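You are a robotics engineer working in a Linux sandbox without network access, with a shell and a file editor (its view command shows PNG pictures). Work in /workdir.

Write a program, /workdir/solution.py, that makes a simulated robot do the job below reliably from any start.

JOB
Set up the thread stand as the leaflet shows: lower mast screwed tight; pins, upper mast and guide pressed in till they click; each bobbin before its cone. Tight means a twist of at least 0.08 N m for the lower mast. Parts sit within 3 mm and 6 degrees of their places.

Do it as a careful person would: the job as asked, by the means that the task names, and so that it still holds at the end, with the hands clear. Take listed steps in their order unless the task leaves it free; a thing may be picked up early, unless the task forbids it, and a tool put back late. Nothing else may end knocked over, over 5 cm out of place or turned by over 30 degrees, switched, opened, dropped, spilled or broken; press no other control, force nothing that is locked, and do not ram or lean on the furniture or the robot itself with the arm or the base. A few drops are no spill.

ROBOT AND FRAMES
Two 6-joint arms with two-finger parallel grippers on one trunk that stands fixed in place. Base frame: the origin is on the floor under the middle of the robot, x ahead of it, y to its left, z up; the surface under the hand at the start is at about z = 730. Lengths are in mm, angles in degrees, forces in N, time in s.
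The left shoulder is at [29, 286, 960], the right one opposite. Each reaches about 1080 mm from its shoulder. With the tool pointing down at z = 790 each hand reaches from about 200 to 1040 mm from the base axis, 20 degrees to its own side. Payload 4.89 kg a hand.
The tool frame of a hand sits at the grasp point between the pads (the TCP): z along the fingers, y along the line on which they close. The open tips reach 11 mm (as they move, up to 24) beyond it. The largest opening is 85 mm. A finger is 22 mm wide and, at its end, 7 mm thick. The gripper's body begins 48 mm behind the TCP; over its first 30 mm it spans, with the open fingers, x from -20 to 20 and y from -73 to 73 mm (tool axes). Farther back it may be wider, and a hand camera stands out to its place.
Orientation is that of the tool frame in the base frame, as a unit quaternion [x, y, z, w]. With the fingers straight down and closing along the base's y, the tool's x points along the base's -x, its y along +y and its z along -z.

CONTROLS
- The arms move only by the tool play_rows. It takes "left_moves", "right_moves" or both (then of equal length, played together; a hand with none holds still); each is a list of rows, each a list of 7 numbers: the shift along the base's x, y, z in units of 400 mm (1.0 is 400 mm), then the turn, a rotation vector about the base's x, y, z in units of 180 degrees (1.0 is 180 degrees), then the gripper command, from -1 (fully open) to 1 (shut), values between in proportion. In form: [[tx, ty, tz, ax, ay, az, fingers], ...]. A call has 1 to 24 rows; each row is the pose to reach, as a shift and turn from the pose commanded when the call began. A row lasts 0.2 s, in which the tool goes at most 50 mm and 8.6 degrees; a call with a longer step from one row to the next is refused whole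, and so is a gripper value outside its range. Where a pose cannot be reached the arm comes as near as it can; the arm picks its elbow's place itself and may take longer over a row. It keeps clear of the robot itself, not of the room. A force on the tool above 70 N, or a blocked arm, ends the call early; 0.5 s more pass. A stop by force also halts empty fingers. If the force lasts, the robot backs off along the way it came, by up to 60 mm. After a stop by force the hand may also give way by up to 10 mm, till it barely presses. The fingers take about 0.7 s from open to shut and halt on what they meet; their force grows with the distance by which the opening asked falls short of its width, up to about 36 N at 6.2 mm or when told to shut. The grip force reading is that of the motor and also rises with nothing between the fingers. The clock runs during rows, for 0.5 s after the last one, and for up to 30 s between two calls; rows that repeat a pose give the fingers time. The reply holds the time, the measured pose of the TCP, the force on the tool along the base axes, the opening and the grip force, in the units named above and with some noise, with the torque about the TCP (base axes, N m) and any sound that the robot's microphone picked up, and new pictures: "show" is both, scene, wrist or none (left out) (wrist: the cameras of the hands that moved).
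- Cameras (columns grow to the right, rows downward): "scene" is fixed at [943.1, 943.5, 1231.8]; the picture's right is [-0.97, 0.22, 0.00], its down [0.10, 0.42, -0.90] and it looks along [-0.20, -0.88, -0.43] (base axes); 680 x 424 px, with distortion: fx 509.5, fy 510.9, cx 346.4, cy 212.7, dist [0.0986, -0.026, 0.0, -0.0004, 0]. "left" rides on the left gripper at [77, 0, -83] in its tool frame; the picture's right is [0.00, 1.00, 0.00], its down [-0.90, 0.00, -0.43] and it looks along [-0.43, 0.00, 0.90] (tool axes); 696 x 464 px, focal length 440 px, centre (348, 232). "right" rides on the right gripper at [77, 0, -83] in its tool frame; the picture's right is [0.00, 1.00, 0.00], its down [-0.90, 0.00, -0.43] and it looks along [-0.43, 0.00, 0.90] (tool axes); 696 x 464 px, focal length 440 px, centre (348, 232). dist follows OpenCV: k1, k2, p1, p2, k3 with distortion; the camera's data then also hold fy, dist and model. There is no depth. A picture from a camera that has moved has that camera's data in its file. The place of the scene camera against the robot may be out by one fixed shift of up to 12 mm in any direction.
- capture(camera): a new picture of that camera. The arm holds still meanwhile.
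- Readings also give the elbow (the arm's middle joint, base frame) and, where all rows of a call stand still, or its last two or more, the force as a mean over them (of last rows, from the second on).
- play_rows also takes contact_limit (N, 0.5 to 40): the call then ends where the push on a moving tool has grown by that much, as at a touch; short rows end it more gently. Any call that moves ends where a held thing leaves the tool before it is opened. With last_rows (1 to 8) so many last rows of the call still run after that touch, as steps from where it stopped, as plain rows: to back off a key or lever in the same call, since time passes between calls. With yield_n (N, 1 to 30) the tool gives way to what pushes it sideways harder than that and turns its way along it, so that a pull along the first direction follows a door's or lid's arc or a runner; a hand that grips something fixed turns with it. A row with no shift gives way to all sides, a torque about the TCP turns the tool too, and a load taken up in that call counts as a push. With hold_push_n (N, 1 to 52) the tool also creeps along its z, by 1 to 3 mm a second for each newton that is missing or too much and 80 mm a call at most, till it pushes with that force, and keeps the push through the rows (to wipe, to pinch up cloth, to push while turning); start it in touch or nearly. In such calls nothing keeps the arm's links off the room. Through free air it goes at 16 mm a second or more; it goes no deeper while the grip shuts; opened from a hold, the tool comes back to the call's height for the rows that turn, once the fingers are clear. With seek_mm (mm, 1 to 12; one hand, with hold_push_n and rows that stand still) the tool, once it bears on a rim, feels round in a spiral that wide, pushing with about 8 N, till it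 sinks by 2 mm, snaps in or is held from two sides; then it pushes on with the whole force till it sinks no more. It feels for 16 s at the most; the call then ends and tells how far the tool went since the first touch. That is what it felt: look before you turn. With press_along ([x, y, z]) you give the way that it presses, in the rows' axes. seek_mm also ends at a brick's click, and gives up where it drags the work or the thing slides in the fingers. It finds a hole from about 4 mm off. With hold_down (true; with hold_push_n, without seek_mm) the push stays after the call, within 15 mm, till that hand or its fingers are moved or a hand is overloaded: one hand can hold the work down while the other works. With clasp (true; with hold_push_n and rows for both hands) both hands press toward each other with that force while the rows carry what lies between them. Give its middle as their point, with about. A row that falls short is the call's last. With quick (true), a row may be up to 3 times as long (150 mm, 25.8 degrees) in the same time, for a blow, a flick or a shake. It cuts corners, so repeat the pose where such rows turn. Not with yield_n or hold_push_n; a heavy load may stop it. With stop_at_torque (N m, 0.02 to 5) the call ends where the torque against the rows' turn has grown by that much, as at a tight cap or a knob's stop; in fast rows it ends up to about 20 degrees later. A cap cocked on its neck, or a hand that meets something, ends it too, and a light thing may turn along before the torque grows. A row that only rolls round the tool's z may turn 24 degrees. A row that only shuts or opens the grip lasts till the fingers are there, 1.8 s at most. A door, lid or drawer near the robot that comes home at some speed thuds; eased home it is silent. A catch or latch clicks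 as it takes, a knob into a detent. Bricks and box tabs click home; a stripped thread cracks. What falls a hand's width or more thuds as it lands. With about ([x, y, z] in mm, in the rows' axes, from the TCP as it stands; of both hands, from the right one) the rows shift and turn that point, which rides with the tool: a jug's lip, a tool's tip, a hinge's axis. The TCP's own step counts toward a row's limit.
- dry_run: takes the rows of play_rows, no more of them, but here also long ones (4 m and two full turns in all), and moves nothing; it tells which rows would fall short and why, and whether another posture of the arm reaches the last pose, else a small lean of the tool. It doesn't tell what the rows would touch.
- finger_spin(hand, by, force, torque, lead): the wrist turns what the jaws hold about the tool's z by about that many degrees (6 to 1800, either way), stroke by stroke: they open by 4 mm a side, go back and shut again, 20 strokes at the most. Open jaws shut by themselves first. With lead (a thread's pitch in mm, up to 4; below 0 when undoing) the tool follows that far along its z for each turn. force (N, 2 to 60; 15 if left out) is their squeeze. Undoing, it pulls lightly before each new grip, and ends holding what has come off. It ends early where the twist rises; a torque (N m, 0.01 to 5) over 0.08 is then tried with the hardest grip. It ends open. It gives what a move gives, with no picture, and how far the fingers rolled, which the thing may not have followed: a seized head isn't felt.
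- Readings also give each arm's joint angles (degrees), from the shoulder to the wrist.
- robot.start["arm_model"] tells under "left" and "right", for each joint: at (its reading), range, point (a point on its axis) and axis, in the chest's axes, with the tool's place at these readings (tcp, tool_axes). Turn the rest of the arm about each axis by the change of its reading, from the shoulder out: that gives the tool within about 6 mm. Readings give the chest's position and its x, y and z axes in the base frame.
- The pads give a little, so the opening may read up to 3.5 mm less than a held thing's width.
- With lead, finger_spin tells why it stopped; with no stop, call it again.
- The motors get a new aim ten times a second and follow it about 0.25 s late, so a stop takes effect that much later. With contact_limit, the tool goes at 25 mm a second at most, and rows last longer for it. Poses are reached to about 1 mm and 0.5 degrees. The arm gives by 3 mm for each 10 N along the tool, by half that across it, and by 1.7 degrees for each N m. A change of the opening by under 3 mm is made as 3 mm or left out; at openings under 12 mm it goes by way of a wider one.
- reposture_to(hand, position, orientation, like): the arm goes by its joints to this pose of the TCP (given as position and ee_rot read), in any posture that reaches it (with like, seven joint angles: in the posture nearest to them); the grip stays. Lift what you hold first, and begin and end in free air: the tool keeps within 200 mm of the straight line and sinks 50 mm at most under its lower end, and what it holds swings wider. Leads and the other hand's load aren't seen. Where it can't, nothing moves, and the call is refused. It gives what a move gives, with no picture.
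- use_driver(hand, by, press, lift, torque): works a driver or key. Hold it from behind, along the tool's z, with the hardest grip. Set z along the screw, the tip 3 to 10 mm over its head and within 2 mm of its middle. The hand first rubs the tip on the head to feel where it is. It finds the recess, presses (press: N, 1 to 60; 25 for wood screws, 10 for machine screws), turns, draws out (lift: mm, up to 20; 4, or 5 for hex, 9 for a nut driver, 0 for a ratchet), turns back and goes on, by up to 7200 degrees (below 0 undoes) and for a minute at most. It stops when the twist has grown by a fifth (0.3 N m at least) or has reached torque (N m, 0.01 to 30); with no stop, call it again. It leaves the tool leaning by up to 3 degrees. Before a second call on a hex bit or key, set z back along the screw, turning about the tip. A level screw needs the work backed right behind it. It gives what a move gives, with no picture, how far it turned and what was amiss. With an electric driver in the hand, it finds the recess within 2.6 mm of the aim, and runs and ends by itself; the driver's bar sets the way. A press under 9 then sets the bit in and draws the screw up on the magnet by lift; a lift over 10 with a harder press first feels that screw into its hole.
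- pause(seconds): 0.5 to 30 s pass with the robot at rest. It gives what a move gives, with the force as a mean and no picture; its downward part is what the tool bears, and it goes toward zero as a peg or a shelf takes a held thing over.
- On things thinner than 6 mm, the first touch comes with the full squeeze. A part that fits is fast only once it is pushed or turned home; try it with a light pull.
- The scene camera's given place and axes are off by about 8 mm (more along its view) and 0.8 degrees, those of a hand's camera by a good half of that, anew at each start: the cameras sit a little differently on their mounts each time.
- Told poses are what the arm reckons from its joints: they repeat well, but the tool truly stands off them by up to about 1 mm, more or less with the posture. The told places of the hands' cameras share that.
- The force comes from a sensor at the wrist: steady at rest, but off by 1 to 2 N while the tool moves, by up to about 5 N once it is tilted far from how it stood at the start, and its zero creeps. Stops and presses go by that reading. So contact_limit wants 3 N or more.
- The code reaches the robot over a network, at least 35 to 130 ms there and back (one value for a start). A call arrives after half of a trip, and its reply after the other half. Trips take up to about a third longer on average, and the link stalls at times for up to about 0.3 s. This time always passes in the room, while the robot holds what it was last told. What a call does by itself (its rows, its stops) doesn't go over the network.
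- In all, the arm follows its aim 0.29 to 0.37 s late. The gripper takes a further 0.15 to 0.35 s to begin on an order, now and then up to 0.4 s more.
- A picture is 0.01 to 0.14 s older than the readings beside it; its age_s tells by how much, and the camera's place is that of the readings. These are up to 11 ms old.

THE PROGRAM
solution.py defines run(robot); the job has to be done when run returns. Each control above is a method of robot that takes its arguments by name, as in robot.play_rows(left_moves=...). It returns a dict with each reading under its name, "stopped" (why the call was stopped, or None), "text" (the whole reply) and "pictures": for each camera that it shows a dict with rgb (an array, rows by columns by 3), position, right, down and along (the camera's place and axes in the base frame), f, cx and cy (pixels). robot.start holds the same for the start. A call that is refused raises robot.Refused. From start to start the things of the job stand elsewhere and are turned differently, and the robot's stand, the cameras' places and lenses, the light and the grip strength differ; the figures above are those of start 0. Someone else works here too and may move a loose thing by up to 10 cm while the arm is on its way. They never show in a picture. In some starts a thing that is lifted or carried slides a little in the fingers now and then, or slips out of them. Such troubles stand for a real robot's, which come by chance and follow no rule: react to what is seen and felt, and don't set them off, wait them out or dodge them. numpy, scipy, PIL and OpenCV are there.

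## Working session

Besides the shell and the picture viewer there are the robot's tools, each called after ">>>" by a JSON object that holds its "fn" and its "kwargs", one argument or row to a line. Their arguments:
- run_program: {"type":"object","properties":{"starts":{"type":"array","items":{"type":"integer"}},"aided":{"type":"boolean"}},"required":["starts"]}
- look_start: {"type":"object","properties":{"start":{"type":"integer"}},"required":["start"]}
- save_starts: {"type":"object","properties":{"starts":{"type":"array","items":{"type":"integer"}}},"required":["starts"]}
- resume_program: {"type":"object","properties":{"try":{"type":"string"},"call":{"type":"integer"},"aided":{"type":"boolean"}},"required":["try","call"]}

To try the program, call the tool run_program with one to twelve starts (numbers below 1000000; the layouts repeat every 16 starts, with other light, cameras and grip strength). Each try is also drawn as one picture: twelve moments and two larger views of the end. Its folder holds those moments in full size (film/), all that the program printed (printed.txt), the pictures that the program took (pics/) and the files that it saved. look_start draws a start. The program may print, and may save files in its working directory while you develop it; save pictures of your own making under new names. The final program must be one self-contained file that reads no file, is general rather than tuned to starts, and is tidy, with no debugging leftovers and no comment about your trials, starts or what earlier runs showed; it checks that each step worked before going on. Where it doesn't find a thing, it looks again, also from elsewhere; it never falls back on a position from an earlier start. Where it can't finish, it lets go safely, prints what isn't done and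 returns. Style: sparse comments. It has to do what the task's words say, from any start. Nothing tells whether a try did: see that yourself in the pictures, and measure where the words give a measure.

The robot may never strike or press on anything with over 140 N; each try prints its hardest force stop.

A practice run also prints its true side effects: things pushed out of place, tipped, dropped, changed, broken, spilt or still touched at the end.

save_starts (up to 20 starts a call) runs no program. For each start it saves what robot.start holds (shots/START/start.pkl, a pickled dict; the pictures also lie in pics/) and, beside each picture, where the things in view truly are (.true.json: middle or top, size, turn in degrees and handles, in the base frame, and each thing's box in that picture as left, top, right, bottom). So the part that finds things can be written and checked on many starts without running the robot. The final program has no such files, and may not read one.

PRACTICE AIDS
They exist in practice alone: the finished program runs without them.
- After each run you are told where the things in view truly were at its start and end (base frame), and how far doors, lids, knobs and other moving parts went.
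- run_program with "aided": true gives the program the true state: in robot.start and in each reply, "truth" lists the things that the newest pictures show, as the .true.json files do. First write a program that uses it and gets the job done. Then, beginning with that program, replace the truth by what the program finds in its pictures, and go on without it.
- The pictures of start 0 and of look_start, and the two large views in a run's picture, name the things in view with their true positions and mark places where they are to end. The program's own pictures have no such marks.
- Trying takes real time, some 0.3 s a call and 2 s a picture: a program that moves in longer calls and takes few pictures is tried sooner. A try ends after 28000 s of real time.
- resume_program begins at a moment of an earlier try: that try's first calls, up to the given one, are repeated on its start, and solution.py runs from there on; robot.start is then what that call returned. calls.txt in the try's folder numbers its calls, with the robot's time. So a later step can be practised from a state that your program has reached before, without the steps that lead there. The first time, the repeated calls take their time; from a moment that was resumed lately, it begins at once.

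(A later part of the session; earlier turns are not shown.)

```bash
cd /workdir && cat src/60_job.py
```

```text
# ---------------------------------------------------------------- knowing the table

SURVEY = ((-360, -70), (-360, 130), (-120, 100), (120, 100), (360, 130), (360, -70), (120, -90), (-120, -90))


def beyond(frame, half, points):
    """How far the points lie outside the rectangle with these half sizes."""
    return np.max(abs(apply(inv(frame), points)[:, :2]) - half, 1)


class Bench:
    """What stands where, and the looking that keeps this up to date."""

    def __init__(self, robot):
        self.robot = robot
        self.hands = [Hand(robot, side) for side in SHOULDERS]
        self.hand = self.mat = self.stand = None
        self.parts = [Part(kind) for kind, _ in STEPS]
        self.debug = []  #D
        self.racks, self.first_views = [], []
        self.misses, self.bumps = [], []    # where a part was looked for in vain, and tool poses that met something

    def missing(self):
        held = [hand.load.part for hand in self.hands if hand.load]
        return [part for part in self.parts if part.pose is None and part not in held]

    def things(self, but=None):
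        things = [(part.kind.shape, part.pose) for part in self.parts if part.pose is not None and part is not but]
        if self.stand is not None:
            things += [(STUD, self.stand @ shift(0, STUD_Y))] + [(PEG, self.stand @ shift(x, PEG_Y)) for x in ROW]
        return things + self.racks

    def screens(self, but=None):
        """What may hide something from the camera."""
        load = self.hand.load
        return self.things(but) + [(LEAFLET, self.mat @ LEAFLET_PLACE)] + ([(load.part.kind.shape, self.hand.load_pose())] if load else [])

    def ground(self):
        """The table, the mat and the stand's base."""
        solids = [box(-2000, 2000, -2000, 2000, -100, -MAT_HEIGHT, self.mat), box(-430, 430, -165, 165, -20, 0, self.mat)]
        return solids + ([] if self.stand is None else [box(-123, 123, -73, 73, -BASE_HEIGHT, 0, self.stand)])

    def obstacles(self, hand, but=None):
        other = self.hands[hand is self.hands[0]]
        return furniture(self.mat) + solids_of(self.things(but)) + other.solids(other.pose if hand is self.hand else self.parking(other))

    def travel(self, goal):
        """An empty hand crosses above everything; a load goes as low as is free, unless a part is unaccounted for."""
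        hand = self.hand
        lowest = self.mat[2, 3] + 170
        if norm(goal[:3, 3] - hand.pose[:3, 3]) < 60:
            lowest = 0
        elif hand.load:
            lowest = self.mat[2, 3] + 110 + hand.load.hold if self.missing() else 0
        hand.follow(route(hand, goal, self.ground() + self.obstacles(hand), lowest))

    def look(self, point, distance, **wishes):
        """A view of point from about this distance, in a list that is empty if the hand can't get one."""
        solids = self.obstacles(self.hand) + [box(-2000, 2000, -2000, 2000, -20, 120, self.mat)]
        for goal in viewpoints(self.hand, point, distance, solids, **wishes)[:4]:
            with suppress(Lost):
                self.travel(goal)
                return [self.hand.snap()]
        return []

    def survey(self, spots, distance=390, tilt=-28):
        return [view for x, y in spots for view in self.look(apply(self.mat, [x, y, 0]), distance, tilt=tilt)]

    def revisit(self):
        """Takes the first views again, each knowing what has changed since."""
        views = []
        for first in self.first_views:
            self.use(first.hand)
            if clearance(self.hand.balls(first.tool[None], WIDEST), self.obstacles(self.hand)) > 20:
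                with suppress(Lost):
                    self.travel(first.tool)
                    self.hand.set_fingers(WIDEST)
                    views.append(self.hand.snap())
                    views[-1].compare(first, self.mat)
        return views

    def parking(self, hand):
        """The hand drawn in and swung outwards until it is well away from the mat."""
        side = 1 if hand.side == "left" else -1
        for swing in range(-15, 121, 15):
            goal = shift(*SHOULDERS[hand.side]) @ turn(Z, side * swing) @ shift(400, 0, 170) @ FINGERS_DOWN
            x, y, _ = apply(inv(self.mat), goal[:3, 3])
            if np.hypot(max(abs(x) - 450, 0), max(abs(y - 50) - 230, 0)) > 500:
                break
        return goal

    def park(self, hand):
        self.hand = hand
        if norm(self.parking(hand)[:3, 3] - hand.pose[:3, 3]) > 20:
            self.travel(self.parking(hand))

    def use(self, hand):
        if hand is not self.hand:
            self.park(self.hands[hand is self.hands[0]])
            self.hand = hand
        if self.stand is not None and not hand.calibrated:
            self.calibrate(self.survey(((-130, 50), (130, 50), (0, -100))))

    def move_stand(self, stand):
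        for part in self.parts:
            if part.seated:
                part.pose = stand @ inv(self.stand) @ part.pose
        self.stand = stand

    def base_in_view(self, view):
        """The share of the base's gilding that nothing hides."""
        points = apply(self.stand, BASE_GILDING.points)
        return np.mean(view.sees(points) & in_sight(points, view.camera[:3, 3], self.screens()))

    def check_stand(self, view, least=0.6):
        """Refines the stand's pose by a view. False if the view doesn't bear it out."""
        stand, support = fit(BASE_GILDING, self.stand, [view], (1.5, 1.5, 0.3, 0.02, 0.02, 0.3), (8, 6, 4, 3, 2), self.screens())
        print("  stand %.2f/%.2f" % (support, self.base_in_view(view)), (stand[:3, 3] - self.stand[:3, 3]).round(1), end="")  #D
        if support > least:
            self.move_stand(stand)
        return support > least

    def find_stand(self):
        """Looks at the stand from high above and, if it has been moved, finds it anew."""
        known = self.stand
        for x in (0, -90, 90):
            for view in self.look(apply(known, [x, 0, 0]), 450, tilt=-28):
                if self.base_in_view(view) < 0.2 or self.check_stand(view):
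                    return
                stand, _ = find_base(view, self.mat)
                yaw = wrap(2 * (heading(stand[:3, 0]) - heading(known[:3, 0]))) / 2
                self.move_stand(pose([*stand[:2, 3], known[2, 3]], (turn(Z, yaw) @ known)[:3, :3]))
                if self.base_in_view(view) > 0.5 and self.check_stand(view, 0.8):
                    return
                self.move_stand(known)
        raise Lost("the stand is not where it was")

    def calibrate(self, views):
        """Finds how the camera truly sits on the hand, from views of the base's gilding from all round."""
        middle = self.stand[:3, 3]
        outward = heading(middle - SHOULDERS[self.hand.side])
        for yaw, tilt, distance in ((140, 15, 280), (70, -15, 300), (0, 30, 300), (-70, -15, 300), (-140, 15, 280)):
            views += self.look(middle, distance, yaw=outward + yaw, tilt=tilt)
        leeway = (0.5, 0.5, 0.3, 0.02, 0.02, 0.1) if any(hand.calibrated for hand in self.hands) else (10, 10, 5, 0.05, 0.05, 2)
        stand, support = fit(BASE_GILDING, self.stand, views, leeway, (12, 10, 8, 6, 4, 3, 2, 2), self.things(), hand=self.hand)
        print("calib", self.hand.side, len(views), round(support, 2), stand[:3, 3].round(1), round(heading(stand[:3, 0]), 2))  #D
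        if support < 0.5:
            self.hand.mount = np.eye(4)
            raise Lost(f"the {self.hand.side} camera doesn't see the base well")
        self.move_stand(stand)
        self.hand.calibrated = True

    def get_bearings(self):
        """Finds the mat and the base, looking farther afield if need be, and then the parts."""
        views = [View(self.robot.start["pictures"][hand.side], hand) for hand in self.hands]
        self.mat, self.stand = find_mat(views), None
        for afield in ([], [(600, 600), (650, 100)], [(650, -100), (600, -600)], [(350, 800), (850, 300)]):
            spots = [np.array([x, y, TABLE_Z]) for x, y in afield]
            middle = np.mean(spots, 0) if spots else self.mat[:3, 3]
            self.use(min(self.hands, key=lambda hand: norm(SHOULDERS[hand.side] - middle)))
            views += [view for spot in spots for view in self.look(spot, 520)]
            self.mat = find_mat(views)
            above = self.survey([(0, 0)], 500)
            views += above
            self.mat = find_mat(views)
            stand, support = find_base(above[0], self.mat) if above else (None, 0)
            if support > 0.55:
                break
        else:
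            raise Lost("the base is nowhere in sight")
        self.stand = facing_robot(stand)
        views = above + self.survey(SURVEY)
        self.calibrate(views)
        self.mat[2, 3] = self.stand[2, 3] - BASE_HEIGHT
        self.mat = fit(MAT_EDGES, self.mat, views, (15, 15, 0.01, 0.01, 0.01, 3), (24, 16, 12, 8, 5, 3))[0]
        print("mat", (inv(self.stand) @ self.mat)[:3, 3].round(1))  #D
        self.first_views = views
        self.spot(views)
        if self.missing():
            self.search()

    def level(self, kind, T):
        """T set to stand or lie flat on the table, mat or base if it nearly does so, else None."""
        middle = apply(T, kind.shape.middle)
        for tilt in (0, kind.lying):
            if abs(angle(T[:3, 2], Z) - tilt) < (3 if kind.shape.size > 40 else 9):
                for top in self.mat[2, 3] + np.array([-MAT_HEIGHT, 0, BASE_HEIGHT]):
                    rest = turn(Z, heading(np.cross(Z, T[:3, 2]) if tilt and kind is not GUIDE else T[:3, 0])) @ resting(kind.shape, tilt, 360, top)[0]
                    if abs(apply(rest, kind.shape.middle)[2] - middle[2]) < 2.5:
                        return moved(rest, middle * [1, 1, 0])

    def refit(self, part, T, views, reaches=(5, 4, 3, 2, 2)):
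        """A loose part's pose near T by these views, and how well they bear it out."""
        kind, screens = part.kind, self.screens(part)
        flat = self.level(kind, T)
        if flat is None:
            return fit(kind.shape, T, views, (3, 3, 3, 5, 5, 5), reaches, screens, kind.shape.middle[2])
        screens = [(shape, S) for shape, S in screens if shape is not kind.rack or norm(S[:3, 3] - T[:3, 3]) > 10]
        shape = kind.stored if T[2, 2] > 0.9 else kind.shape
        return fit(shape, flat, views, (3, 3, 0.3, 0.1, 0.1, 3), reaches, screens, kind.shape.middle[2])

    def guesses(self, plan, kind, fallen):
        """Likely poses of a part: standing or leaning over an edge and, if asked, lying or propped on something."""
        points = plan.points()
        off_mat, off_base = beyond(self.mat, (430, 165), points), beyond(self.stand, (123, 73), points)
        x, y, _ = apply(inv(self.mat), points).T
        free = (abs(x) > 215) | (y < 172)
        for part in self.parts:
            if part.pose is not None and not part.seated:
                free &= norm((points - apply(part.pose, part.kind.shape.middle))[:, :2], axis=1) > 10
        shape, fine, yaw_step = kind.shape, 3 if kind is GUIDE else 360, int(np.clip(240 / kind.shape.size, 3, 12))
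        grounds = [(0, (off_mat < 6) & (off_base > -6), off_base), (-MAT_HEIGHT, off_mat > -12, off_mat), (BASE_HEIGHT, off_base < 6, None)]
        for ground, region, off_step in grounds[:3 if fallen else 1 if kind is GUIDE else 2]:
            tries = [(kind.stored, resting(shape, 0, fine, ground), region)]
            if shape.size < 35 and off_step is not None and (fallen or ground):
                leaning = resting(shape, 18, 90, ground) + resting(shape, 33, 90, ground)
                tries.append((shape, leaning, region & (off_step < 20)))
            if fallen:
                tries.append((shape, resting(shape, kind.lying, yaw_step, ground), region))
            if fallen and shape.size > 35 and not ground:
                tries += [(shape, [T for side in (-1, 1) for T in resting(shape, kind.lying + side * slope, yaw_step, 0)], free) for slope in (8, 16, 26)]
            for outline, rests, allowed in tries:
                yield from plan.candidates(outline, rests, allowed & free, 12 if kind.rack else 6)

    def sightings(self, views, plan, kind, fallen):
        """The poses at which the views show this kind's shape, each with its support and the views that show it best."""
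        screens, changes = self.screens(), [view.changes for view in views if view.changes]
        for T in self.guesses(plan, kind, fallen):
            near = best_views(kind, T, views, screens)
            shape = kind.stored if T[2, 2] > 0.9 else kind.shape
            flat = fit(shape, T, near, (4, 4, 0.3, 0.1, 0.1, 4), (5, 4, 3, 2), screens) if T[2, 2] > 0.99 else (T, 0)
            T, support = fit(shape, T, near, (4, 4, 3, 6, 6, 4), (5, 4, 3, 2), screens, kind.shape.middle[2])
            if flat[1] > support - 0.04:
                T, support = flat
            if support > 0.55 and T[2, 2] < 0.7 and kind.width < 22:
                # The edges of mat and base can pass for a small lying part, but they were there from the outset.
                new = fit(kind.shape, T, best_views(kind, T, changes, screens, 0.4), np.full(6, 0.3), (2,), screens)[1]
                self.debug.append((kind.name, support, new, T))  #D
                support *= np.interp(new, (0.25, 0.5), (0.5, 1.1))
            support *= 0.9 ** self.missed(kind, T)
            if support > 0.55:
                yield T, support, near

    def has_room(self, kind, T):
        """Could a part be at T, given the ground and the things already found?"""
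        balls = kind.shape.balls_at(T)[:, None]
        others = [(part.kind.shape, part.pose) for part in self.parts if part.pose is not None] + ([] if kind.rack else self.racks)
        gaps = clearance(balls, solids_of(others))
        return gaps.min() > -2 - kind.shape.size / 10 and np.median(gaps) > 3 and clearance(balls, self.ground()).min() > -4.5

    def spot(self, views, least=0.66):
        """Finds missing parts in the views, by outline and colour; the best-seen get first claim on a place."""
        bare = apply(self.mat, grid(np.arange(-410, 411, 12), np.arange(-145, 146, 12), [0]))
        bare = bare[beyond(self.stand, (123, 73), bare) > 10]
        whole, changed = (Plan(some, self.mat @ shift(0, 45), (500, 270), 2) for some in (views, [v.changes for v in views if v.changes]))
        for plan, fallen in ((whole, False), (changed, True), (whole, True)):
            found, seen = [], {}
            for kind in dict.fromkeys(part.kind for part in self.missing() if plan.views):
                if kind.shape not in seen:
                    seen[kind.shape] = list(self.sightings(views, plan, kind, fallen))
                found += [(support * colour_match(kind, T, near, bare), kind, T, near) for T, support, near in seen[kind.shape]]
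            for score, kind, T, near in sorted(found, key=lambda f: -f[0]):
                part = next((part for part in self.missing() if part.kind is kind), None)
                if part and score > (least if fallen else 0.76) and self.has_room(kind, T):
                    part.pose = self.refit(part, T, near)[0]
                    self.hand.reply["time_s"] < 70 and score > 0.72 or print("  spot", kind.name, round(score, 2), apply(inv(self.mat), apply(part.pose, kind.shape.middle)).round(), round(angle(part.pose[:3, 2], Z)))  #D
                    if kind.rack and T[2, 2] > 0.9 and all(norm(T[:2, 3] - R[:2, 3]) > 10 for _, R in self.racks):
                        self.racks.append((kind.rack, aligned(part.pose, Z)))

    def review(self, views, but=None):
        """Checks the loose parts against the views; one that is not where it was becomes missing."""
        for part in self.parts:
            if part.pose is None or part.seated or part is but:
                continue
            if near := best_views(part.kind, part.pose, views, self.screens(part), 0.7):
                T, support = self.refit(part, part.pose, near, (6, 4, 3, 2, 2))
                if support < 0.51:
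                    print("  GONE", part.kind.name, round(support, 2), apply(inv(self.mat), part.pose[:3, 3]).round())  #D
                    self.miss(part)
                elif len(near) > 1:
                    part.pose = T

    def glance(self, but=None):
        """A view from where the hand is, which also shows whether any other part has been moved."""
        view = self.hand.snap()
        self.review([view], but)
        return view

    def miss(self, part):
        """Notes that the part was not found where it was thought to be."""
        self.misses.append(apply(part.pose, part.kind.shape.middle))
        part.pose = None

    def missed(self, kind, T):
        """How often a part has been looked for in vain at T."""
        return sum(norm(apply(T, kind.shape.middle) - miss) < 15 for miss in self.misses)

    def search(self, point=None):
        """Looks for what is missing: given a point, round it and for changes; then all over the mat, then aslant."""
        rounds = [(lambda: self.survey(SURVEY), 0.66), (lambda: self.survey(SURVEY, 330, 15), 0.56)]
        if point is not None:
            around = apply(inv(self.mat), point)[:2] + [(-90, -50), (90, -50), (0, 90)]
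            rounds[:0] = (lambda: self.survey(around, 330), 0.7), (self.revisit, 0.66)
        views = []
        for looks, least in rounds:
            views += looks()
            self.review(views)
            self.spot(views, least)
            if not self.missing():
                break
```

```bash
cd /workdir && cat src/70_job.py
```

```text
# ---------------------------------------------------------------- handling a part

# Where to try for a hole, in a widening spiral; the camera is less sure along the tool's x than across it.
PROBES = [0.55 * np.sqrt(k) * turn(Z, 137.5 * k)[:3, 0] * [1.5, 1, 0] for k in range(16)]


@dataclass
class Rest:
    pose: np.ndarray
    release: np.ndarray     # where the part is let go; a squat one that leans there tips upright
    travel: float = 0
    cost: float = 0


class Handler(Bench):
    """Takes parts up and puts them down."""

    def stance(self, hand, part, place, grasps, rise):
        """The cost of each grasp on the part at place; it is higher where the camera's view is blocked."""
        solids, ground = self.obstacles(hand, part), self.ground()
        if beyond(self.stand, (123, 73), [place[:3, 3]]) > 0:
            solids += ground[2:]
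        if part.kind.brim:
            ground.append(box(-30, 30, -30, 30, 0, part.kind.brim, place))
        cost = stance(hand, part.kind, place, grasps, rise, ground, solids)
        body = part.kind.shape.balls_at(place)[::3, :3]
        screens = [(shape, T) for shape, T in self.things(part) if 5 < norm(T[:2, 3] - place[:2, 3]) < 200]
        for i in np.flatnonzero(np.isfinite(cost)):
            tool = place @ grasps[i]
            cost[i] += 2.5 * np.mean(~in_sight(body, (tool @ shift(z=-STAND_OFF) @ CAMERA)[:3, 3], screens))
            cost[i] += 4 * sum(norm(twist_between(tool, bump) * np.repeat([1, 35], 3)) < 16 for bump in self.bumps)
        return cost

    def plan(self, parts, place, travel):
        """The cost of taking one of the parts to place (inf: there is no way), and the best part, hand and grasp for it."""
        best, choice = np.inf, None
        for hand in sorted(self.hands, key=lambda hand: hand is not self.hand):
            for cost, grasps in grips(parts[0].kind):
                cost += 0 if hand is self.hand else 3
                if cost >= best:
                    break
                put = None
                for part in parts:
                    take = self.stance(hand, part, part.pose, grasps, 25)
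                    if cost + take.min() < best:
                        put = self.stance(hand, part, place, grasps, travel) if put is None else put
                        total = cost + take + (put if part.kind is GUIDE else put.min())
                        if total.min() < best:
                            best, choice = total.min(), (part, hand, grasps[total.argmin()])
        return best, choice

    def grip(self, part, grasp):
        """Takes a last look at the part from close by, then closes the fingers on it."""
        hand, kind = self.hand, part.kind
        hand.fingers = min(hand.fingers, kind.width + SPARE)
        self.travel(part.pose @ grasp @ shift(z=-STAND_OFF))
        hand.set_fingers(kind.width + SPARE)
        view = self.glance(part)
        for nudges in ([0], [-6, 0, 6]):
            T, support = best_of(self.refit(part, moved(part.pose, by), [view], (10, 8, 6, 4, 3, 2)) for by in grid(nudges, nudges, [0]))
            if support > 0.7:
                break
        print(" close %.2f" % support, (T[:3, 3] - part.pose[:3, 3]).round(1), round(angle(T[:3, 2], part.pose[:3, 2]), 1), end="")  #D
        if support < (0.44 if self.missed(kind, T) else 0.52):
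            self.miss(part)
            raise Lost("it is not where it was")
        part.pose = T if kind is GUIDE else pose(T[:3, 3], aligned(part.pose, T[:3, 2])[:3, :3])
        goal = part.pose @ grasp
        hand.move(goal @ shift(z=-STAND_OFF + 15))
        hand.feel(goal[:3, 3] - hand.pose[:3, 3], 6, 5)
        if norm(goal[:3, 3] - hand.pose[:3, 3]) > 2.5:
            self.bumps.append(goal)
            hand.back_off()
            raise Lost("the fingers met something on their way to it")
        if kind.rack and part.pose[2, 2] < 0.5:
            # A lying rod is held well only if the fingertips reach right down to the ground.
            hand.feel(9 * goal[:3, 2], 4, 1.5)
            hand.relax()
        hand.set_fingers(0)
        print(" grip %.1f/%.1f %.0fN" % (hand.opening, kind.width, hand.reply[hand.side + "_gripper_force"]))  #D
        if not -4.5 < hand.opening - kind.width < 4:
            self.bumps.append(goal)
            if support < 0.75 or hand.opening < kind.width:
                self.miss(part)
            hand.back_off()
            raise Lost("the fingers didn't close on it")

    def take(self, part, hand, grasp):
        print("plan", part.kind.name, hand.side, "cost 0 tilt %.0f" % np.degrees(np.arcsin(-grasp[2, 0])), "tip %.1f" % (grasp @ [0, 0, fingertip(part.kind.width), 1])[2], end="")  #D
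        self.use(hand)
        self.grip(part, grasp)
        hand.load = load = Load(part, inv(hand.pose) @ part.pose, hand.opening)
        # Closing, the pads have drawn the part's axis into the plane midway between them.
        middle = load.inside @ shift(z=load.hold)
        load.inside = moved(aligned(middle, middle[:3, 2] * [1, 0, 1]), -middle[1, 3] * Y) @ shift(z=-load.hold)
        up = part.pose[:3, 2] if part.kind.rack and part.pose[2, 2] > 0.9 else Z
        part.pose = None
        if hand.feel(30 * up, 9, 5):
            self.let_go()
            raise Lost("it is stuck")
        self.glance()

    def check_load(self, view):
        """Measures how the part lies in the fingers. Between the pads it may sink, roll and, less likely, swivel."""
        load = self.hand.load
        kind, screens = load.part.kind, self.things()
        middle, down = apply(load.inside, load.hold * Z), unit(-view.tool[2, :3] * [1, 0, 1])

        def fitted(inside, leeway, reaches):
            T, support = fit(kind.shape, view.tool @ inside, [view], (leeway, 0.5, leeway, 0.4, leeway, 0.4), reaches, screens, load.hold, True)
            inside = inv(view.tool) @ T
            aside = np.cross(apply(inside, load.hold * Z) - middle, down)[1]
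            return inside, support - 0.015 * (angle(inside[:3, 2], load.inside[:3, 2]) + abs(aside))

        inside, support = fitted(load.inside, 0.6, (4, 3, 2, 2))
        null = support  #D
        if support < 0.8:
            sinks, rolls = (range(0, 7, 3), range(-15, 16, 3)) if kind is GUIDE else (range(-3, 22, 3), [0])
            slides = [shift(*middle + sunk * down) @ turn(Y, swivel) @ shift(*-middle) @ load.inside @ turn(Z, roll)
                      for sunk, swivel, roll in grid(sinks, (-10, -5, -2, 0, 2, 5, 10), rolls)]
            slid = fitted(best_of(fitted(slide, 2, (8, 6, 4, 2)) for slide in slides)[0], 1.5, (4, 3, 2, 2))
            if slid[1] > support + 0.1:
                inside, support = slid
        d = twist_between(load.inside @ shift(z=kind.hold), inside @ shift(z=kind.hold)); print(" hand %.2f %.2f" % (null, support), d[:3].round(1), np.degrees(d[4]).round(1), "SLID" * int(null != support), end="")  #D
        if support > 0.35:
            load.inside = inside

    def tool_at(self, place, travel):
        """The best pose of the tool for putting its load at place, or None."""
        hand, load = self.hand, self.hand.load
        grasps = (SPINS[:1] if load.part.kind is GUIDE else SPINS) @ inv(load.inside)
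        cost = self.stance(hand, load.part, place, grasps, travel)
        cost += abs(posture(hand.side, place @ grasps)[1] - posture(hand.side, hand.pose[None])[1]) / 200
        return place @ grasps[cost.argmin()] if np.isfinite(cost.min()) else None

    def sighting(self, tool, entry):
        """A free pose near tool from which the load doesn't hide the point entry."""
        hand, load = self.hand, self.hand.load
        shifts = grid(*[(-150, -100, -60, -40, -20, 0, 20, 40, 60, 100, 150)] * 2, (0, 25, 50))
        poses = np.array([moved(tool, s) for s in shifts[np.argsort(norm(shifts, axis=1))]])
        gaps = clearance(hand.balls(poses, load=load.balls()), self.ground() + self.obstacles(hand))
        ring = entry + 7 * SPINS[::3, :3, 0]
        for T in poses[(gaps > min(gaps[0] - 0.5, 10)) & (posture(hand.side, poses)[0] < 0.95)]:
            x, y, z = apply(inv(T @ CAMERA), ring).T
            things = [(load.part.kind.shape, T @ load.inside)] + [t for t in self.things() if norm(t[1][:2, 3] - entry[:2]) > 5]
            if np.all((abs(x / z) < 0.6) & (y / z > -0.45) & (y / z < 0.1) & in_sight(ring, (T @ CAMERA)[:3, 3], things)):
                return T
        return tool

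    def carry(self, place, travel):
        """Brings the load close above place and measures it there. Returns the view."""
        hand = self.hand
        for _ in range(3):
            tool = self.tool_at(place, travel)
            if tool is None:
                raise Lost("it can't be put there with this grip")
            self.travel(self.sighting(moved(tool, (travel + 10) * Z), place[:3, 3] + travel * Z))
            view = self.glance()
            self.check_load(view)
            if angle(hand.load_pose()[:3, 2], place[:3, 2]) < 3:
                break
        return view

    def thread(self, entry, axes):
        """Sets the load, turned to these axes, on the point entry; if it bears on a rim, lifts it and tries close by."""
        hand = self.hand
        for k, probe in enumerate(PROBES):
            spot = entry + apply(turn(Z, heading(hand.pose[:3, 1]) - 90), probe)
            (hand.move if k else self.travel)(pose(spot + 6 * Z, axes) @ inv(hand.load.inside))
            hand.feel(-14 * Z, 6, 2, first=(spot - hand.load_pose()[:3, 3]) * [1, 1, 0])
            print("  sunk %.1f" % (entry[2] - hand.load_pose()[2, 3]), (hand.load_pose()[:2, 3] - entry[:2]).round(1), end="")  #D
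            if entry[2] - hand.load_pose()[2, 3] > 3.6:
                return
        raise Lost("it doesn't go in")

    def lower(self, place, travel, lean=np.zeros(3), short=0):
        """Slides the load down to place, drawing a leaning post upright. Returns how far above place it stopped."""
        hand = self.hand

        def left():
            return hand.load_pose()[2, 3] - place[2, 3]

        axes = (place if hand.load.part.kind is GUIDE else aligned(hand.load_pose(), place[:3, 2]))[:3, :3]
        if travel:
            self.thread(place[:3, 3] + travel * Z + lean, axes)
        else:
            self.travel(pose(place[:3, 3] + 6 * Z, axes) @ inv(hand.load.inside))
        if norm(lean) > 1.2:
            hand.feel(-lean, 6)
        if left() > 20:
            hand.feel((8 - left()) * Z, 10, 5)
        if short or not hand.load.part.kind.click:
            hand.push_down(max(left() - short, 0) + 1, 4)
        print("  left %.1f" % left(), hand.reply[hand.side + "_ft_force"], end="")  #D
        return left()

    def square(self, place):
        """Turns the load about its axis until it points the way place does."""
        hand = self.hand
        self.check_load(hand.snap())
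        T = hand.load_pose()
        off = wrap(heading(place[:3, 0]) - heading(T[:3, 0]))
        print("  square %.1f" % off, end="")  #D
        if abs(off) > 1:
            hand.move(T @ turn(Z, off) @ inv(T) @ hand.aim)

    def let_go(self):
        self.hand.load.part.pose = self.hand.load_pose()
        self.hand.back_off()

    def rests(self, kind, near):
        """Free places to put a part down for a while: upright ones first, lying ones last."""
        solids = furniture(self.mat) + solids_of(self.things()) + self.ground()[2:]
        spots = apply(self.mat, grid(range(-360, 361, 60), range(-110, 111, 55), [0]))
        crowding = -np.minimum(clearance(np.c_[spots, np.full(len(spots), 90)][:, None], solids), 0)
        spots = spots[[i for i in np.argsort(norm(spots - near, axis=1) + 8 * crowding) if crowding[i] < 35]]
        stands = [moved(aligned(self.mat, Z), spot - self.mat[:3, 3]) for spot in spots[::2][:6]]
        if kind.rack:
            taken = [part.pose[:3, 3] for part in self.parts if part.pose is not None]
            stands = [T for shape, T in self.racks if shape is kind.rack and norm(np.reshape(taken, (-1, 3)) - T[:3, 3], axis=1).min(initial=99) > 10]
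        for T in stands:
            for spin in SPINS[::6 if kind is GUIDE else 24]:
                yield Rest(T @ spin, T @ spin, kind.rack.top if kind.rack else 0)
        rim = kind.shape.pieces[0].radii[0]
        for T in stands if kind.shape.size < 35 else []:
            for spin in SPINS[::6]:
                yield Rest(T, T @ spin @ shift(y=-rim) @ turn(X, 40) @ shift(y=rim), cost=5)
        for spot in spots[::3][:3]:
            for T in resting(kind.shape, kind.lying, 90, 0):
                T = moved(T, spot)
                if clearance(kind.shape.balls_at(T)[None], solids)[0] > 15:
                    yield Rest(T, T, cost=10)

    def put_down(self, rest):
        part = self.hand.load.part
        self.carry(rest.release, rest.travel)
        self.lower(rest.release, rest.travel, short=0.1)
        self.let_go()
        part.pose = rest.pose @ inv(rest.release) @ part.pose

    def get_rid(self):
        """Puts the load down at the first free place that this grip allows."""
        for rest in self.rests(self.hand.load.part.kind, self.hand.pose[:3, 3]):
            if self.tool_at(rest.release, rest.travel) is not None:
                return self.put_down(rest)
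        raise Lost("there is nowhere to put it down")

    def relays(self, parts, place):
        """Rests by way of which one of the parts can get to place, each with its cost and how to take the part there."""
        kind = parts[0].kind
        for rest in self.rests(kind, (parts[0].pose[:3, 3] + place[:3, 3]) / 2):
            cost, choice = self.plan(parts, rest.release, rest.travel)
            if choice and np.isfinite(onward := self.plan([Part(kind, rest.pose)], place, kind.travel)[0]):
                yield cost + rest.cost + onward, choice, rest

    def make_room(self, parts):
        """Moves the loose part that most hems in one of these parts to a free place."""
        def slack(other):
            solids = solids_of([(other.kind.shape, other.pose)])
            return min(clearance(part.kind.shape.balls_at(part.pose)[None] + [0, 0, 0, 60], solids)[0] + 60 for part in parts) - 0.7 * other.kind.shape.top

        others = [other for other in self.parts if other.pose is not None and not other.seated and other not in parts]
        for other in sorted((other for other in others if slack(other) < 20), key=slack):
            for rest in islice(self.rests(other.kind, other.pose[:3, 3]), 6):
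                if choice := self.plan([other], rest.release, rest.travel)[1]:
                    print("  ROOM", other.kind.name)  #D
                    self.take(*choice)
                    return self.put_down(rest)

    def fetch(self, parts, place):
        """Takes up one of the parts so that it can go to place, if need be by way of a rest and a new grip."""
        _, choice = self.plan(parts, place, parts[0].kind.travel)
        if not choice and (relays := list(islice(self.relays(parts, place), 3))):
            _, choice, rest = min(relays, key=lambda relay: relay[0])
            self.take(*choice)
            self.put_down(rest)
            _, choice = self.plan(parts, place, parts[0].kind.travel)
        if not choice:
            self.make_room(parts)
            raise Lost("there was no way to take it")
        self.take(*choice)


# ---------------------------------------------------------------- the job

TIGHT = 0.16    # N m
TRIES = 9


class Job(Handler):
    @property
    def done(self):
        return sum(part.seated for part in self.parts)

    def loose(self, kind):
        return [part for part in self.parts if part.kind is kind and part.pose is not None and not part.seated]

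    def locate(self, part, place, views):
        """Where the views show a part near place, given the play of pins and masts, and how well they bear it out."""
        pivot = part.kind.shape.top - 120
        screens = self.screens(part)
        leans, turns = np.arange(-2, 3) * 1.2, (-3, 0, 3) if part.kind is GUIDE else (0,)
        starts = [place @ shift(z=pivot) @ turn(X, a) @ turn(Y, b) @ turn(Z, c) @ shift(z=-pivot) for a, b, c in grid(leans, leans, turns)]
        return best_of(fit(part.kind.shape, T, views, (0.3, 0.3, 0.3, 1, 1, 1), (6, 4, 3, 2), screens, pivot) for T in starts)

    def shows(self, part, place, views):
        """Do the views show the part at place?"""
        T, support = self.locate(part, place, views)
        print(" seat %.2f" % support, (apply(inv(place) @ T, part.kind.shape.top * Z) - part.kind.shape.top * Z).round(1), end="")  #D
        return support > 0.58 and norm(apply(T, part.kind.shape.middle) - apply(place, part.kind.shape.middle)) < 3

    def lean(self, place, view):
        """How far the top of the pin or mast that stands at place is off its axis."""
        posts = [part for part in self.parts if part.seated and part.kind.click and norm(part.pose[:2, 3] - place[:2, 3]) < 5]
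        for post in sorted(posts, key=lambda part: -part.pose[2, 3])[:1]:
            T, support = self.locate(post, post.pose, [view])
            top = post.kind.shape.top * Z
            print("  lean %.2f" % support, (apply(T, top) - apply(post.pose, top)).round(1), end="")  #D
            if support > 0.6:
                return (apply(T, top) - apply(post.pose, top)) * [1, 1, 0]
        return np.zeros(3)

    def insert(self, seat):
        """Puts the load in its seat and lets go. True if it is home."""
        hand, kind = self.hand, self.hand.load.part.kind
        view = self.carry(self.stand @ seat, kind.travel)
        if self.base_in_view(view) > 0.08 and not self.check_stand(view):
            self.find_stand()
            view = self.carry(self.stand @ seat, kind.travel)
        place = self.stand @ seat
        hand.clicked = False
        left = self.lower(place, kind.travel, self.lean(place, view), kind.thread)
        if kind.click and not hand.clicked:
            if kind is GUIDE:
                self.square(place)
            hand.push_down(left, kind.click)
            left = hand.load_pose()[2, 3] - place[2, 3]
            print("  push left %.1f" % left, hand.clicked, hand.reply[hand.side + "_ft_force"], end="")  #D
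        if left > kind.thread + 4 and not hand.clicked:
            raise Lost(f"it sticks {left:.0f} mm above its seat")
        self.let_go()
        return hand.clicked or not (kind.click or kind.thread)

    def from_above(self, part, height, opening):
        """The best pose of the tool in the part's frame with the fingers straight down and their tips at this height."""
        tools = SPINS @ shift(z=height) @ FINGERS_DOWN @ shift(z=-fingertip(opening))
        strain, roll, *_ = posture(self.hand.side, part.pose @ tools)
        gap = clearance(self.hand.balls(part.pose @ tools, opening + SPARE), self.obstacles(self.hand, part))
        return tools[np.argmin(abs(roll) / 100 + strain + np.maximum(15 - gap, 0))]

    def tighten(self, part):
        """Grips the lower mast from straight above and screws it down. True once the twist is there."""
        hand = self.hand
        self.grip(part, self.from_above(part, part.kind.hold - part.kind.depth, part.kind.width))
        hand.play(paced(line(hand.aim, hand.aim @ turn(Z, 120)), 10), hold_push_n=5)
        for _ in range(3):
            reply = hand.note(self.robot.finger_spin(hand=hand.side, by=1800, force=20, torque=TIGHT, lead=1.25))
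            print("  spin", reply["fingers rolled"], reply["stopped"], hand.pose[:3, 3].round(1))  #D
            if reply["stopped"]:
                break
        hand.set_fingers(part.kind.width + SPARE)
        hand.back_off()
        return "torque" in (reply["stopped"] or "")

    def press(self, part):
        """Presses on the part's top with a shut finger's tip. True once it clicks."""
        hand = self.hand
        tool = part.pose @ self.from_above(part, part.kind.shape.top + 12, 0) @ shift(y=3)
        hand.set_fingers(0)
        self.travel(tool)
        hand.clicked = False
        for force in (28, 38):
            if not hand.clicked:
                hand.push_down(hand.pose[2, 3] - tool[2, 3] + 12, force)
                print("  PRESS", force, hand.clicked, hand.reply[hand.side + "_ft_force"], (hand.pose[2, 3] - tool[2, 3]).round(1), end="")  #D
        hand.back_off()
        return hand.clicked

    def do_step(self, kind, seat):
        """One try at a step, going on from wherever the last one ended."""
        part = next((part for part in self.loose(kind) if norm(part.pose[:3, 3] - (self.stand @ seat)[:3, 3]) < 5), None)
        home = not (kind.click or kind.thread)
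        if part is None:
            if not (self.hand.load or self.loose(kind)):
                raise Lost("it is nowhere in sight")
            if not self.hand.load:
                in_the_way = [part for part in self.loose(kind) if beyond(self.stand, (123, 73), [part.pose[:3, 3]]) < 0]
                self.fetch(in_the_way or self.loose(kind), self.stand @ seat)
            part = self.hand.load.part
            home = self.insert(seat)
        part.pose = place = self.stand @ seat
        if not home:
            part.pose = moved(place, kind.thread * Z)
            home = self.tighten(part) if kind.thread else self.press(part)
            part.pose = place
        if not (self.shows(part, place, [self.glance(part)]) or self.shows(part, place, self.look_at(kind, place))):
            part.pose = None
            raise Lost("it is not seen in its seat")
        if not home:
            raise Lost("it isn't tight" if kind.thread else "it hasn't clicked")
        part.seated = True
        print("  OK t %.0f" % self.hand.reply["time_s"])  #D

    def look_at(self, kind, place):
        front = heading(self.stand[:3, 1])
        return [view for yaw in (-50, 50) for view in self.look(apply(place, kind.shape.middle), 260, yaw=front + yaw, tilt=10)]

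    def recover(self, kind, seat, regrip):
        """Lifts the load clear after a mishap or, with an empty hand, looks for whatever is not where it was."""
        hand, place = self.hand, self.stand @ seat
        point = hand.pose[:3, 3] * [1, 1, 0] + self.mat[2, 3] * Z
        at_seat = norm(point[:2] - place[:2, 3]) < 40
        hand.relax()
        if hand.load:
            hand.feel(max(place[2, 3] + kind.travel + 10 - hand.load_pose()[2, 3] if at_seat else 0, 10) * Z, 12, 5)
            if regrip:
                self.get_rid()
            return
        hand.set_fingers(max(hand.opening, kind.width + SPARE))
        for part in self.missing():
            if part.kind is kind and at_seat and self.shows(part, place, self.look_at(kind, place)):
                part.pose = place
                return
        self.search(point)

    def assemble(self):
        """Takes the steps in their order, each only once the one before it has worked."""
        for kind, seat in STEPS[self.done:]:
            for attempt in range(TRIES):
                try:
                    if attempt:
                        self.recover(kind, shift(*seat), regrip=attempt % 3 == 0)
                    elif self.missing():
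                        self.search(self.misses[-1] if self.misses else None)
                    self.do_step(kind, shift(*seat))
                    break
                except Lost as trouble:
                    print(f"{kind.name}: {trouble}")
            else:
                raise Lost(f"the {kind.name} could not be fitted")

    def withdraw(self):
        """Puts down whatever is held and takes the hand away."""
        if self.hand.load:
            self.hand.relax()
            self.hand.feel(20 * Z, 12, 5)
            self.get_rid()
        self.park(self.hand)


def retried(action, tries):
    for _ in range(tries - 1):
        try:
            return action()
        except Lost as trouble:
            print(f"Trying again: {trouble}")
    return action()


def run(robot):
    job = Job(robot)
    try:
        retried(job.get_bearings, 2)
        job.assemble()
    except (Lost, robot.Refused) as trouble:
        print(f"Stopped: {trouble}. Not done:", ", ".join(kind.name for kind, _ in STEPS[job.done:]))
    try:
        retried(job.withdraw, 3)
    except Lost as trouble:
        print(f"The hand could not be withdrawn: {trouble}")
```

```bash
cd /workdir && cat dev/rec.py dev/slip.py dev/sum.py dev/mock.py dev/mock2.py dev/off.py; ls runs | tail -20
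```

```text
# ---- dev tail: records calls
import pickle as _pk, time as _time
np.set_printoptions(suppress=True)
class _Rec:
    def __init__(s,r): s._r=r; s.start=r.start; s.Refused=r.Refused; s.log=[]
    def __getattr__(s,n):
        f=getattr(s._r,n)
        def g(**k):
            out=f(**k); s.log.append((n,k,out))
            for l in out.get('text','').splitlines():
                if l.startswith('heard') and 'snap' not in l: print('  !!',len(s.log),l)
            st=out.get('stopped')
            if st and 'as much as was asked' not in st and 'bears again' not in st and n!='finger_spin': print('  !!',len(s.log),st[:200])
            return out
        return g
_run=run
_snap=Hand.snap
_VIEWS=[]
def _snap2(self):
    before=self.pose; v=_snap(self); j=_JOB[0]
    _VIEWS.append(dict(call=len(self.robot.log),side=self.side,picture=v.picture,opening=v.opening,aim=before,truth=self.robot.log[-1][2].get('truth'),stand=j.stand,
        parts=[(p.pose,p.seated) for p in j.parts],racks=[([STUD,PIN_CUP,MAST_CUP].index(s),T) for s,T in j.racks],load=self.load and (j.parts.index(self.load.part),self.load.inside,self.load.width)))
    if j.hand.calibrated: print(' [v%d c%d]'%(len(_VIEWS)-1,len(self.robot.log)),end='')
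    return v
Hand.snap=_snap2
_JOB=[]
_cmp=View.compare
def _cmp2(v,first,plane): _VIEWS[-1]['first']=_JOB[0].first_views.index(first); return _cmp(v,first,plane)
View.compare=_cmp2
_spot=Job.spot
def _spot2(j,views,least=0.66):
    j.debug=[]; miss=j.missing(); _SPOTS.append(dict(view=len(_VIEWS),n=len(views),least=least,parts=[(p.pose,p.seated) for p in j.parts],misses=list(j.misses),stand=j.stand)); _spot(j,views,least)
    for name,s,n,T in sorted(j.debug,key=lambda d:-d[2])[:2]: print('   lying',name,'%.2f new %.2f'%(s,n),apply(inv(j.mat),T[:3,3]).round(),round(angle(T[:3,2],Z)))
    tr={(t['name'],*t['centre']):t for v in _VIEWS[-len(views):] for t in v['truth'] or []} if views and j.hand.reply['time_s']>100 else {}
    for p in miss:
        if p.pose is not None and tr:
            c=apply(p.pose,p.kind.shape.top/2*Z); t=min(tr.values(),key=lambda t:norm(t['centre']-c)); print('   TRUTH',t['name'],(t['centre']-c).round(1),t.get('tilt'))
Job.spot=_spot2
_SPOTS=[]
_init=Job.__init__
def _init2(self,r): _JOB.append(self); _init(self,r)
Job.__init__=_init2
_STATES=[]
_FIRST=[]
_do=Job.do_step
def _do2(j,kind,seat):
    if not _STATES or sum(s for _,s in _STATES[-1]["parts"])<j.done:
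        _STATES.append(dict(call=len(j.robot.log),side=j.hand.side,stand=j.stand,parts=[(p.pose,p.seated) for p in j.parts],racks=[([STUD,PIN_CUP,MAST_CUP].index(s),T) for s,T in j.racks],mat=j.mat,
            mounts={h.side:h.mount for h in j.hands},cal={h.side:h.calibrated for h in j.hands},fingers={h.side:h.fingers for h in j.hands}))
    return _do(j,kind,seat)
Job.do_step=_do2
def run(robot):
    r=_Rec(robot); t=_time.time()
    try: _run(r)
    finally:
        j=_JOB[0]
        log=[(n,k,{a:b for a,b in o.items() if a!='pictures'}) for n,k,o in r.log]
        _pk.dump(dict(spots=_SPOTS,first=_FIRST,states=_STATES,views=_VIEWS,log=log,start=robot.start,mounts={h.side:h.mount for h in j.hands},mat=j.mat,stand=j.stand),open('rec.pkl','wb'))
        print('real %.0f s, cpu %.0f s'%(_time.time()-t,_time.process_time()))

# ---- dev tail: lets some parts fall on their way, to practise the recovery
_DR={}
TRIES=6
_ins=Job.insert
def _ins2(j,seat):
    hand=j.hand
    if not _DR:
        rng=np.random.default_rng(int(j.robot.start['pictures']['left']['rgb'].sum())); _DR['rng']=rng
        _DR['steps']={int(rng.choice(s)) for s in DROPS}; print('DROPS',_DR['steps'])
    if j.done in _DR['steps']:
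        _DR['steps'].discard(j.done); rng=_DR['rng']; load=hand.load; place=j.stand@seat; travel=load.part.kind.travel
        tool=j.tool_at(place,travel)
        poses=route(hand,j.sighting(moved(tool,(travel+10)*Z),place[:3,3]+travel*Z),j.ground()+j.obstacles(hand),0)
        far=[norm(T[:3,3]-hand.aim[:3,3]) for T in poses]
        n=int(np.searchsorted(np.maximum.accumulate(far),rng.uniform(*FAR)))+1
        hand.play(poses[:min(n,len(poses)-2)])
        print(' DROP',load.part.kind.name,apply(inv(j.mat),hand.load_pose()[:3,3]).round())
        hand.set_fingers(load.width+10); hand.play([hand.aim]*2)
        raise Lost('dropped on purpose')
    return _ins(j,seat)
Job.insert=_ins2
_asm=Job.assemble
def _asm2(j):
    while j.done<18:
        try: _asm(j)
        except Lost as e:
            print('SKIP',e)
            if j.done in (0,1,2,3,16,17): raise
            if j.hand.load: j.get_rid()
            kind=STEPS[j.done][0]; p=min((p for p in j.parts if p.kind is kind and not p.seated),key=lambda p:p.pose is not None)
            p.seated=True
            if p.pose is None: p.pose=j.mat@shift(0,0,-300)
Job.assemble=_asm2
DROPS=[(0,1,2,3),(7,8,9),(16,17)]
FAR=(20,200)
import sys,re
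for d in sys.argv[1:]:
    t=open(d+'/printed.txt').read(); print('==',d)
    f=lambda p:[float(x) for x in re.findall(p,t)]
    g=lambda x:('%g'%x).replace('0.','.',1) if 0<abs(x)<1 else '%g'%x
    for name,p in (('close',r'close (\d\S+)'),('hand',r' hand (\d\S+)'),('stand',r'stand (\d[\d.]+)'),('lean',r'lean (\d\S+)'),('seat',r' seat (\d\S+)')):
        x=sorted(f(p)); print(' ',name,' '.join(map(g,x[:4])),'..',g(x[len(x)//2]) if x else '',end=';')
    print()
    N=lambda s:sum(float(x)**2 for x in s.split()[:2])**.5
    print('  leans',' '.join(g(round(N(s),1)) for s in re.findall(r'lean \S+ \[(.*?)\]',t)),' seats',' '.join(g(round(N(s),1)) for s in re.findall(r' seat \d\S+ \[(.*?)\]',t)))
    print('  sunk',' | '.join(' '.join(re.findall(r'sunk (\S+)',l)) for l in t.splitlines() if 'sunk' in l))
    print('  left',' '.join(map(g,f(r' left (-?\d+\.\d)'))))
    print('  tilt',' '.join(a[0]+b for a,b in re.findall(r'(left|right) cost \S+ tilt (\S+)',t)),' grip',sorted(set(re.findall(r'(\d+)N',t))),'t',re.findall(r'OK t (\d+)',t)[-1:])
    for l in t.splitlines():
        if re.search(r'SLID',l): print('   ',re.search(r'\[v\d+ c\d+\] hand [^S]*SLID',l).group(0))
        if re.search(r'PRESS|ROOM|TRUTH|DROP|SKIP|lying|!!|: |spot|Error|real |calib|Not done',l): print('   ',re.sub(r'( ?\[v\d+ c\d+\]){2,}',lambda m:' ..'+m.group(1),l)[-250:])
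"""kinematic dry run of the planning: mock.py layout..."""
exec(open('/workdir/dev/off.py').read())
import io,contextlib,re
L=pickle.load(open('/workdir/dev/layouts.pkl','rb'))
class Fake:
    class Refused(Exception): pass
    def __init__(s,start):
        s.start=start; s.t=0; s.P={d:pose(start[d+'_position'],Rotation.from_quat(start[d+'_ee_rot']).as_matrix()) for d in SHOULDERS}; s.w={d:85 for d in SHOULDERS}; s.width=0
    def reply(s):
        o=dict(stopped=None,text='heard: snap',time_s=s.t); o['fingers rolled']=0
        for d,T in s.P.items(): o.update({d+'_position':T[:3,3],d+'_ee_rot':Rotation.from_matrix(T[:3,:3]).as_quat(),d+'_opening':s.w[d],d+'_gripper_force':0,d+'_ft_force':0})
        return o
    def play_rows(s,**k):
        for d in SHOULDERS:
            if rows:=k.get(d+'_moves'):
                R=np.array(rows); s.P[d]=twisted(s.P[d],R[-1,:6]*np.repeat([400,np.pi],3)); w=(1-R[-1,6])/2*85; s.w[d]=w if w else s.width
                st=np.diff(np.vstack([np.zeros(3),R[:,:3]*400]),axis=0); assert norm(st,axis=1).max()<50
                s.t+=.6+(np.maximum(norm(st,axis=1)/25,.2).sum() if 'contact_limit' in k else .2*len(rows))
        return s.reply()
    def finger_spin(s,**k): s.t+=100; return {**s.reply(),'stopped':'torque'}
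Hand.snap=lambda h:None
Job.refit=lambda j,p,T,*a:(setattr(j.robot,'width',p.kind.width),(T,1))[1]
Job.check_load=lambda j,v:None
Job.check_stand=Job.shows=lambda *a:True
Job.lean=lambda *a:np.zeros(3)
Job.calibrate=lambda j,v:setattr(j.hand,'calibrated',True)
TRIES=2
Job.search=Job.review=Job.find_stand=lambda *a:None
def make(n):
    l=L[n]; j=Job(Fake(pickle.load(open('/workdir/shots/%d/start.pkl'%n,'rb')))); j.mat,j.stand=l['mat'],l['stand']; j.racks=[([STUD,PIN_CUP,MAST_CUP][c],T) for c,T in l['racks']]
    for p,T in zip(j.parts,l['parts']): p.pose=T
    return j
if __name__=='__main__':
  for n in map(int,sys.argv[1:]):
    j=make(n); o=io.StringIO(); t=time.process_time()
    with contextlib.redirect_stdout(o):
        try: j.use(j.hands[0]); j.assemble(); j.withdraw()
        except Lost as e: print('FAILED:',e)
    o=o.getvalue()
    print(n,'t%.0f cpu%.0f'%(j.robot.t,time.process_time()-t),' '.join(a[0]+b+('!%s'%c if float(c)>4 else '') for a,c,b in re.findall(r'(left|right) cost (\S+) tilt (\S+)',o)),sorted(set(re.findall(r'[a-zA-Z ]+: .*',o))))
"""mock2.py layout step... : lays that step's part on its side at several places and mocks the step"""
exec(open('/workdir/dev/mock.py').read().replace("__name__=='__main__'","0"))
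n=int(sys.argv[1]); rng=np.random.default_rng(n)
for step in map(int,sys.argv[2:]):
  for rep in range(4):
    j=make(n)
    for p,(k,s) in list(zip(j.parts,STEPS))[:step]: p.pose,p.seated=j.stand@shift(*s),True
    kind,seat=STEPS[step]; p=j.parts[step]
    for q in j.parts[step+1:]:
        if q.kind is kind: q.pose=None
    p.pose=None
    while p.pose is None:
        T=moved(resting(kind.shape,kind.lying,15,0)[rng.integers(24)],apply(j.mat,[rng.uniform(-330,330),rng.uniform(-140,120),0]))
        if clearance(kind.shape.balls_at(T)[None],solids_of(j.things())+j.ground()[2:])[0]>5: p.pose=T
    j.missing=lambda:[]
    o=io.StringIO(); t=time.process_time(); at=apply(inv(j.mat),T[:3,3]).round()
    with contextlib.redirect_stdout(o):
        try: j.use(j.hands[0]); j.do_step(kind,shift(*seat))
        except Lost as e: print('FAILED:',e)
    o=o.getvalue()
    print(n,kind.name,at,'cpu%.0f'%(time.process_time()-t),' '.join(a[0]+b for a,c,b in re.findall(r'(left|right) cost (\S+) tilt (\S+)',o)),sorted(set(re.findall(r'[a-zA-Z ]+: .*',o))),flush=True)
import sys,glob,pickle,json,os,time
sys.path.insert(0,'/workdir/dev')
from mont import mont
exec(compile(''.join(open(f).read() for f in sorted(glob.glob('/workdir/src/*.py'))),'sol','exec'))
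np.set_printoptions(precision=2,suppress=True,linewidth=170)
class Rb: pass
def load(d):
    r=pickle.load(open(d+'/rec.pkl','rb')); rb=Rb(); rb.start=r['start']; j=Job(rb); j.mat=r['mat']; j.stand=r['stand']; H={h.side:h for h in j.hands}
    for h in j.hands: h.mount=r['mounts'][h.side]
    V=[]
    for v in r['views']:
        H[v['side']].opening=v['opening']; w=View(v['picture'],H[v['side']]); w.rec=v; V.append(w)
    for w in V:
        if 'first' in w.rec and not r.get('first'): w.compare(V[w.rec['first']],j.mat)
    last=[o for n,k,o in r['log'] if 'left_position' in o][-1]
    for h in j.hands: h.note(last)
    return j,V,r
def desc(T,side='left'):
    s,ro,*_=posture(side,T[None]); return f"{T[:3,3].round()} yaw {heading(-T[:3,0]):.0f} tilt {np.degrees(np.arcsin(-T[2,0])):.0f} strain {s[0]:.2f} roll {ro[0]:.0f}"
def draw(view,shape,T,im=None,col=(0,0,255),k=1):
    if im is None: im=cv2.resize(view.picture['rgb'][...,::-1],None,fx=k,fy=k,interpolation=cv2.INTER_CUBIC)
    p,_=shape.outline(apply(inv(T),view.camera[:3,3])); px=(view.project(apply(T,p))+.5)*k-.5
    for x,y in px: cv2.circle(im,(int(round(x)),int(round(y))),1 if k>1 else 0,col,-1)
    return im
def crop(view,point,half=40,k=4,shapes=()):
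    im=cv2.resize(view.picture['rgb'][...,::-1],None,fx=k,fy=k,interpolation=cv2.INTER_CUBIC)
    for s,T,c in shapes: draw(view,s,T,im,c,k)
    c=(view.project(np.array(point,float))+.5)*k
    return cv2.getRectSubPix(im,(2*half*k,2*half*k),(float(c[0]),float(c[1])))
def recal(j,V):
    h=V[0].hand
    j.stand,_=fit(BASE_GILDING,j.stand,V,(10,10,5,.05,.05,2),(4,3,2,2),hand=h)
    j.mat=j.stand@shift(0,25,-16)
def truth(start):
    d='/workdir/shots/%d/pics/'%(start%16); seen={}
    for c in ('scene','left','right'):
        for t in json.load(open(d+'000_%s.true.json'%c))['things']: seen[(t['name'],*t['centre'])]=t
    return list(seen.values())
RECS=[d for d in sorted(glob.glob('/workdir/runs/010*'))+sorted(glob.glob('/workdir/runs/008*')) if '47' not in d]
def num(d): return int(d.split('start')[-1])
def ladder(v,T,r,zs,point,half=39,k=8,rings=()):
    im=cv2.resize(v.picture['rgb'][...,::-1],None,fx=k,fy=k,interpolation=cv2.INTER_CUBIC)
    eye=apply(inv(T),v.camera[:3,3]); near=unit(eye*[1,1,0])
    for z in zs:
        x,y=(v.project(apply(T,z*Z+r*near))+.5)*k-.5
        cv2.circle(im,(int(x),int(y)),2,(0,0,255),-1); cv2.putText(im,str(z),(int(x)+8,int(y)+4),0,.4,(0,255,0),1)
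    for rr,z in rings:
        for x,y in (v.project(apply(T,z*Z+rr*SPINS[:,:3,0]))+.5)*k-.5: cv2.circle(im,(int(x),int(y)),1,(255,255,0),-1)
    c=(v.project(np.array(point,float))+.5)*k
    return cv2.getRectSubPix(im,(2*half*k,2*half*k),(float(c[0]),float(c[1])))
def state(j,v):
    j.stand=v.rec['stand']
    for p,(T,s) in zip(j.parts,v.rec['parts']): p.pose,p.seated=T,s
    j.racks=[([STUD,PIN_CUP,MAST_CUP][c],T) for c,T in v.rec['racks']]
    j.hand=v.hand; ld=v.rec['load']; j.hand.load=ld and Load(j.parts[ld[0]],ld[1],ld[2])
def sheet(name,ims,cols):
    ims=ims+[np.zeros_like(ims[0])]*(-len(ims)%cols)
    cv2.imwrite('/workdir/pics/'+name,np.vstack([np.hstack(ims[i:i+cols]) for i in range(0,len(ims),cols)]))
027_start93
028_start109
028_start89
028_start91
028_start92
028_start94
028_start95
029_start89
030_start105
030_start106
030_start110
030_start113
030_start96
030_start99
031_start114
031_start115
031_start116
031_start117
031_start119
031_start120
```

```bash
cd /workdir && export OMP_NUM_THREADS=1 && (python3 dev/mock.py 3 > /tmp/m3.txt 2>&1 & python3 dev/mock2.py 13 1 7 10 > /tmp/m13.txt 2>&1; wait; cat /tmp/m3.txt /tmp/m13.txt)
```

```text
Traceback (most recent call last):
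  File "/workdir/dev/mock.py", line 37, in <module>
    try: j.use(j.hands[0]); j.assemble(); j.withdraw()
                            ~~~~~~~~~~^^
  File "sol", line 1604, in assemble
  File "sol", line 1559, in do_step
  File "sol", line 1496, in insert
  File "sol", line 970, in base_in_view
AttributeError: 'NoneType' object has no attribute 'sees'
Traceback (most recent call last):
  File "/workdir/dev/mock2.py", line 18, in <module>
    try: j.use(j.hands[0]); j.do_step(kind,shift(*seat))
                            ~~~~~~~~~^^^^^^^^^^^^^^^^^^^
  File "sol", line 1559, in do_step
  File "sol", line 1496, in insert
  File "sol", line 970, in base_in_view
AttributeError: 'NoneType' object has no attribute 'sees'
```

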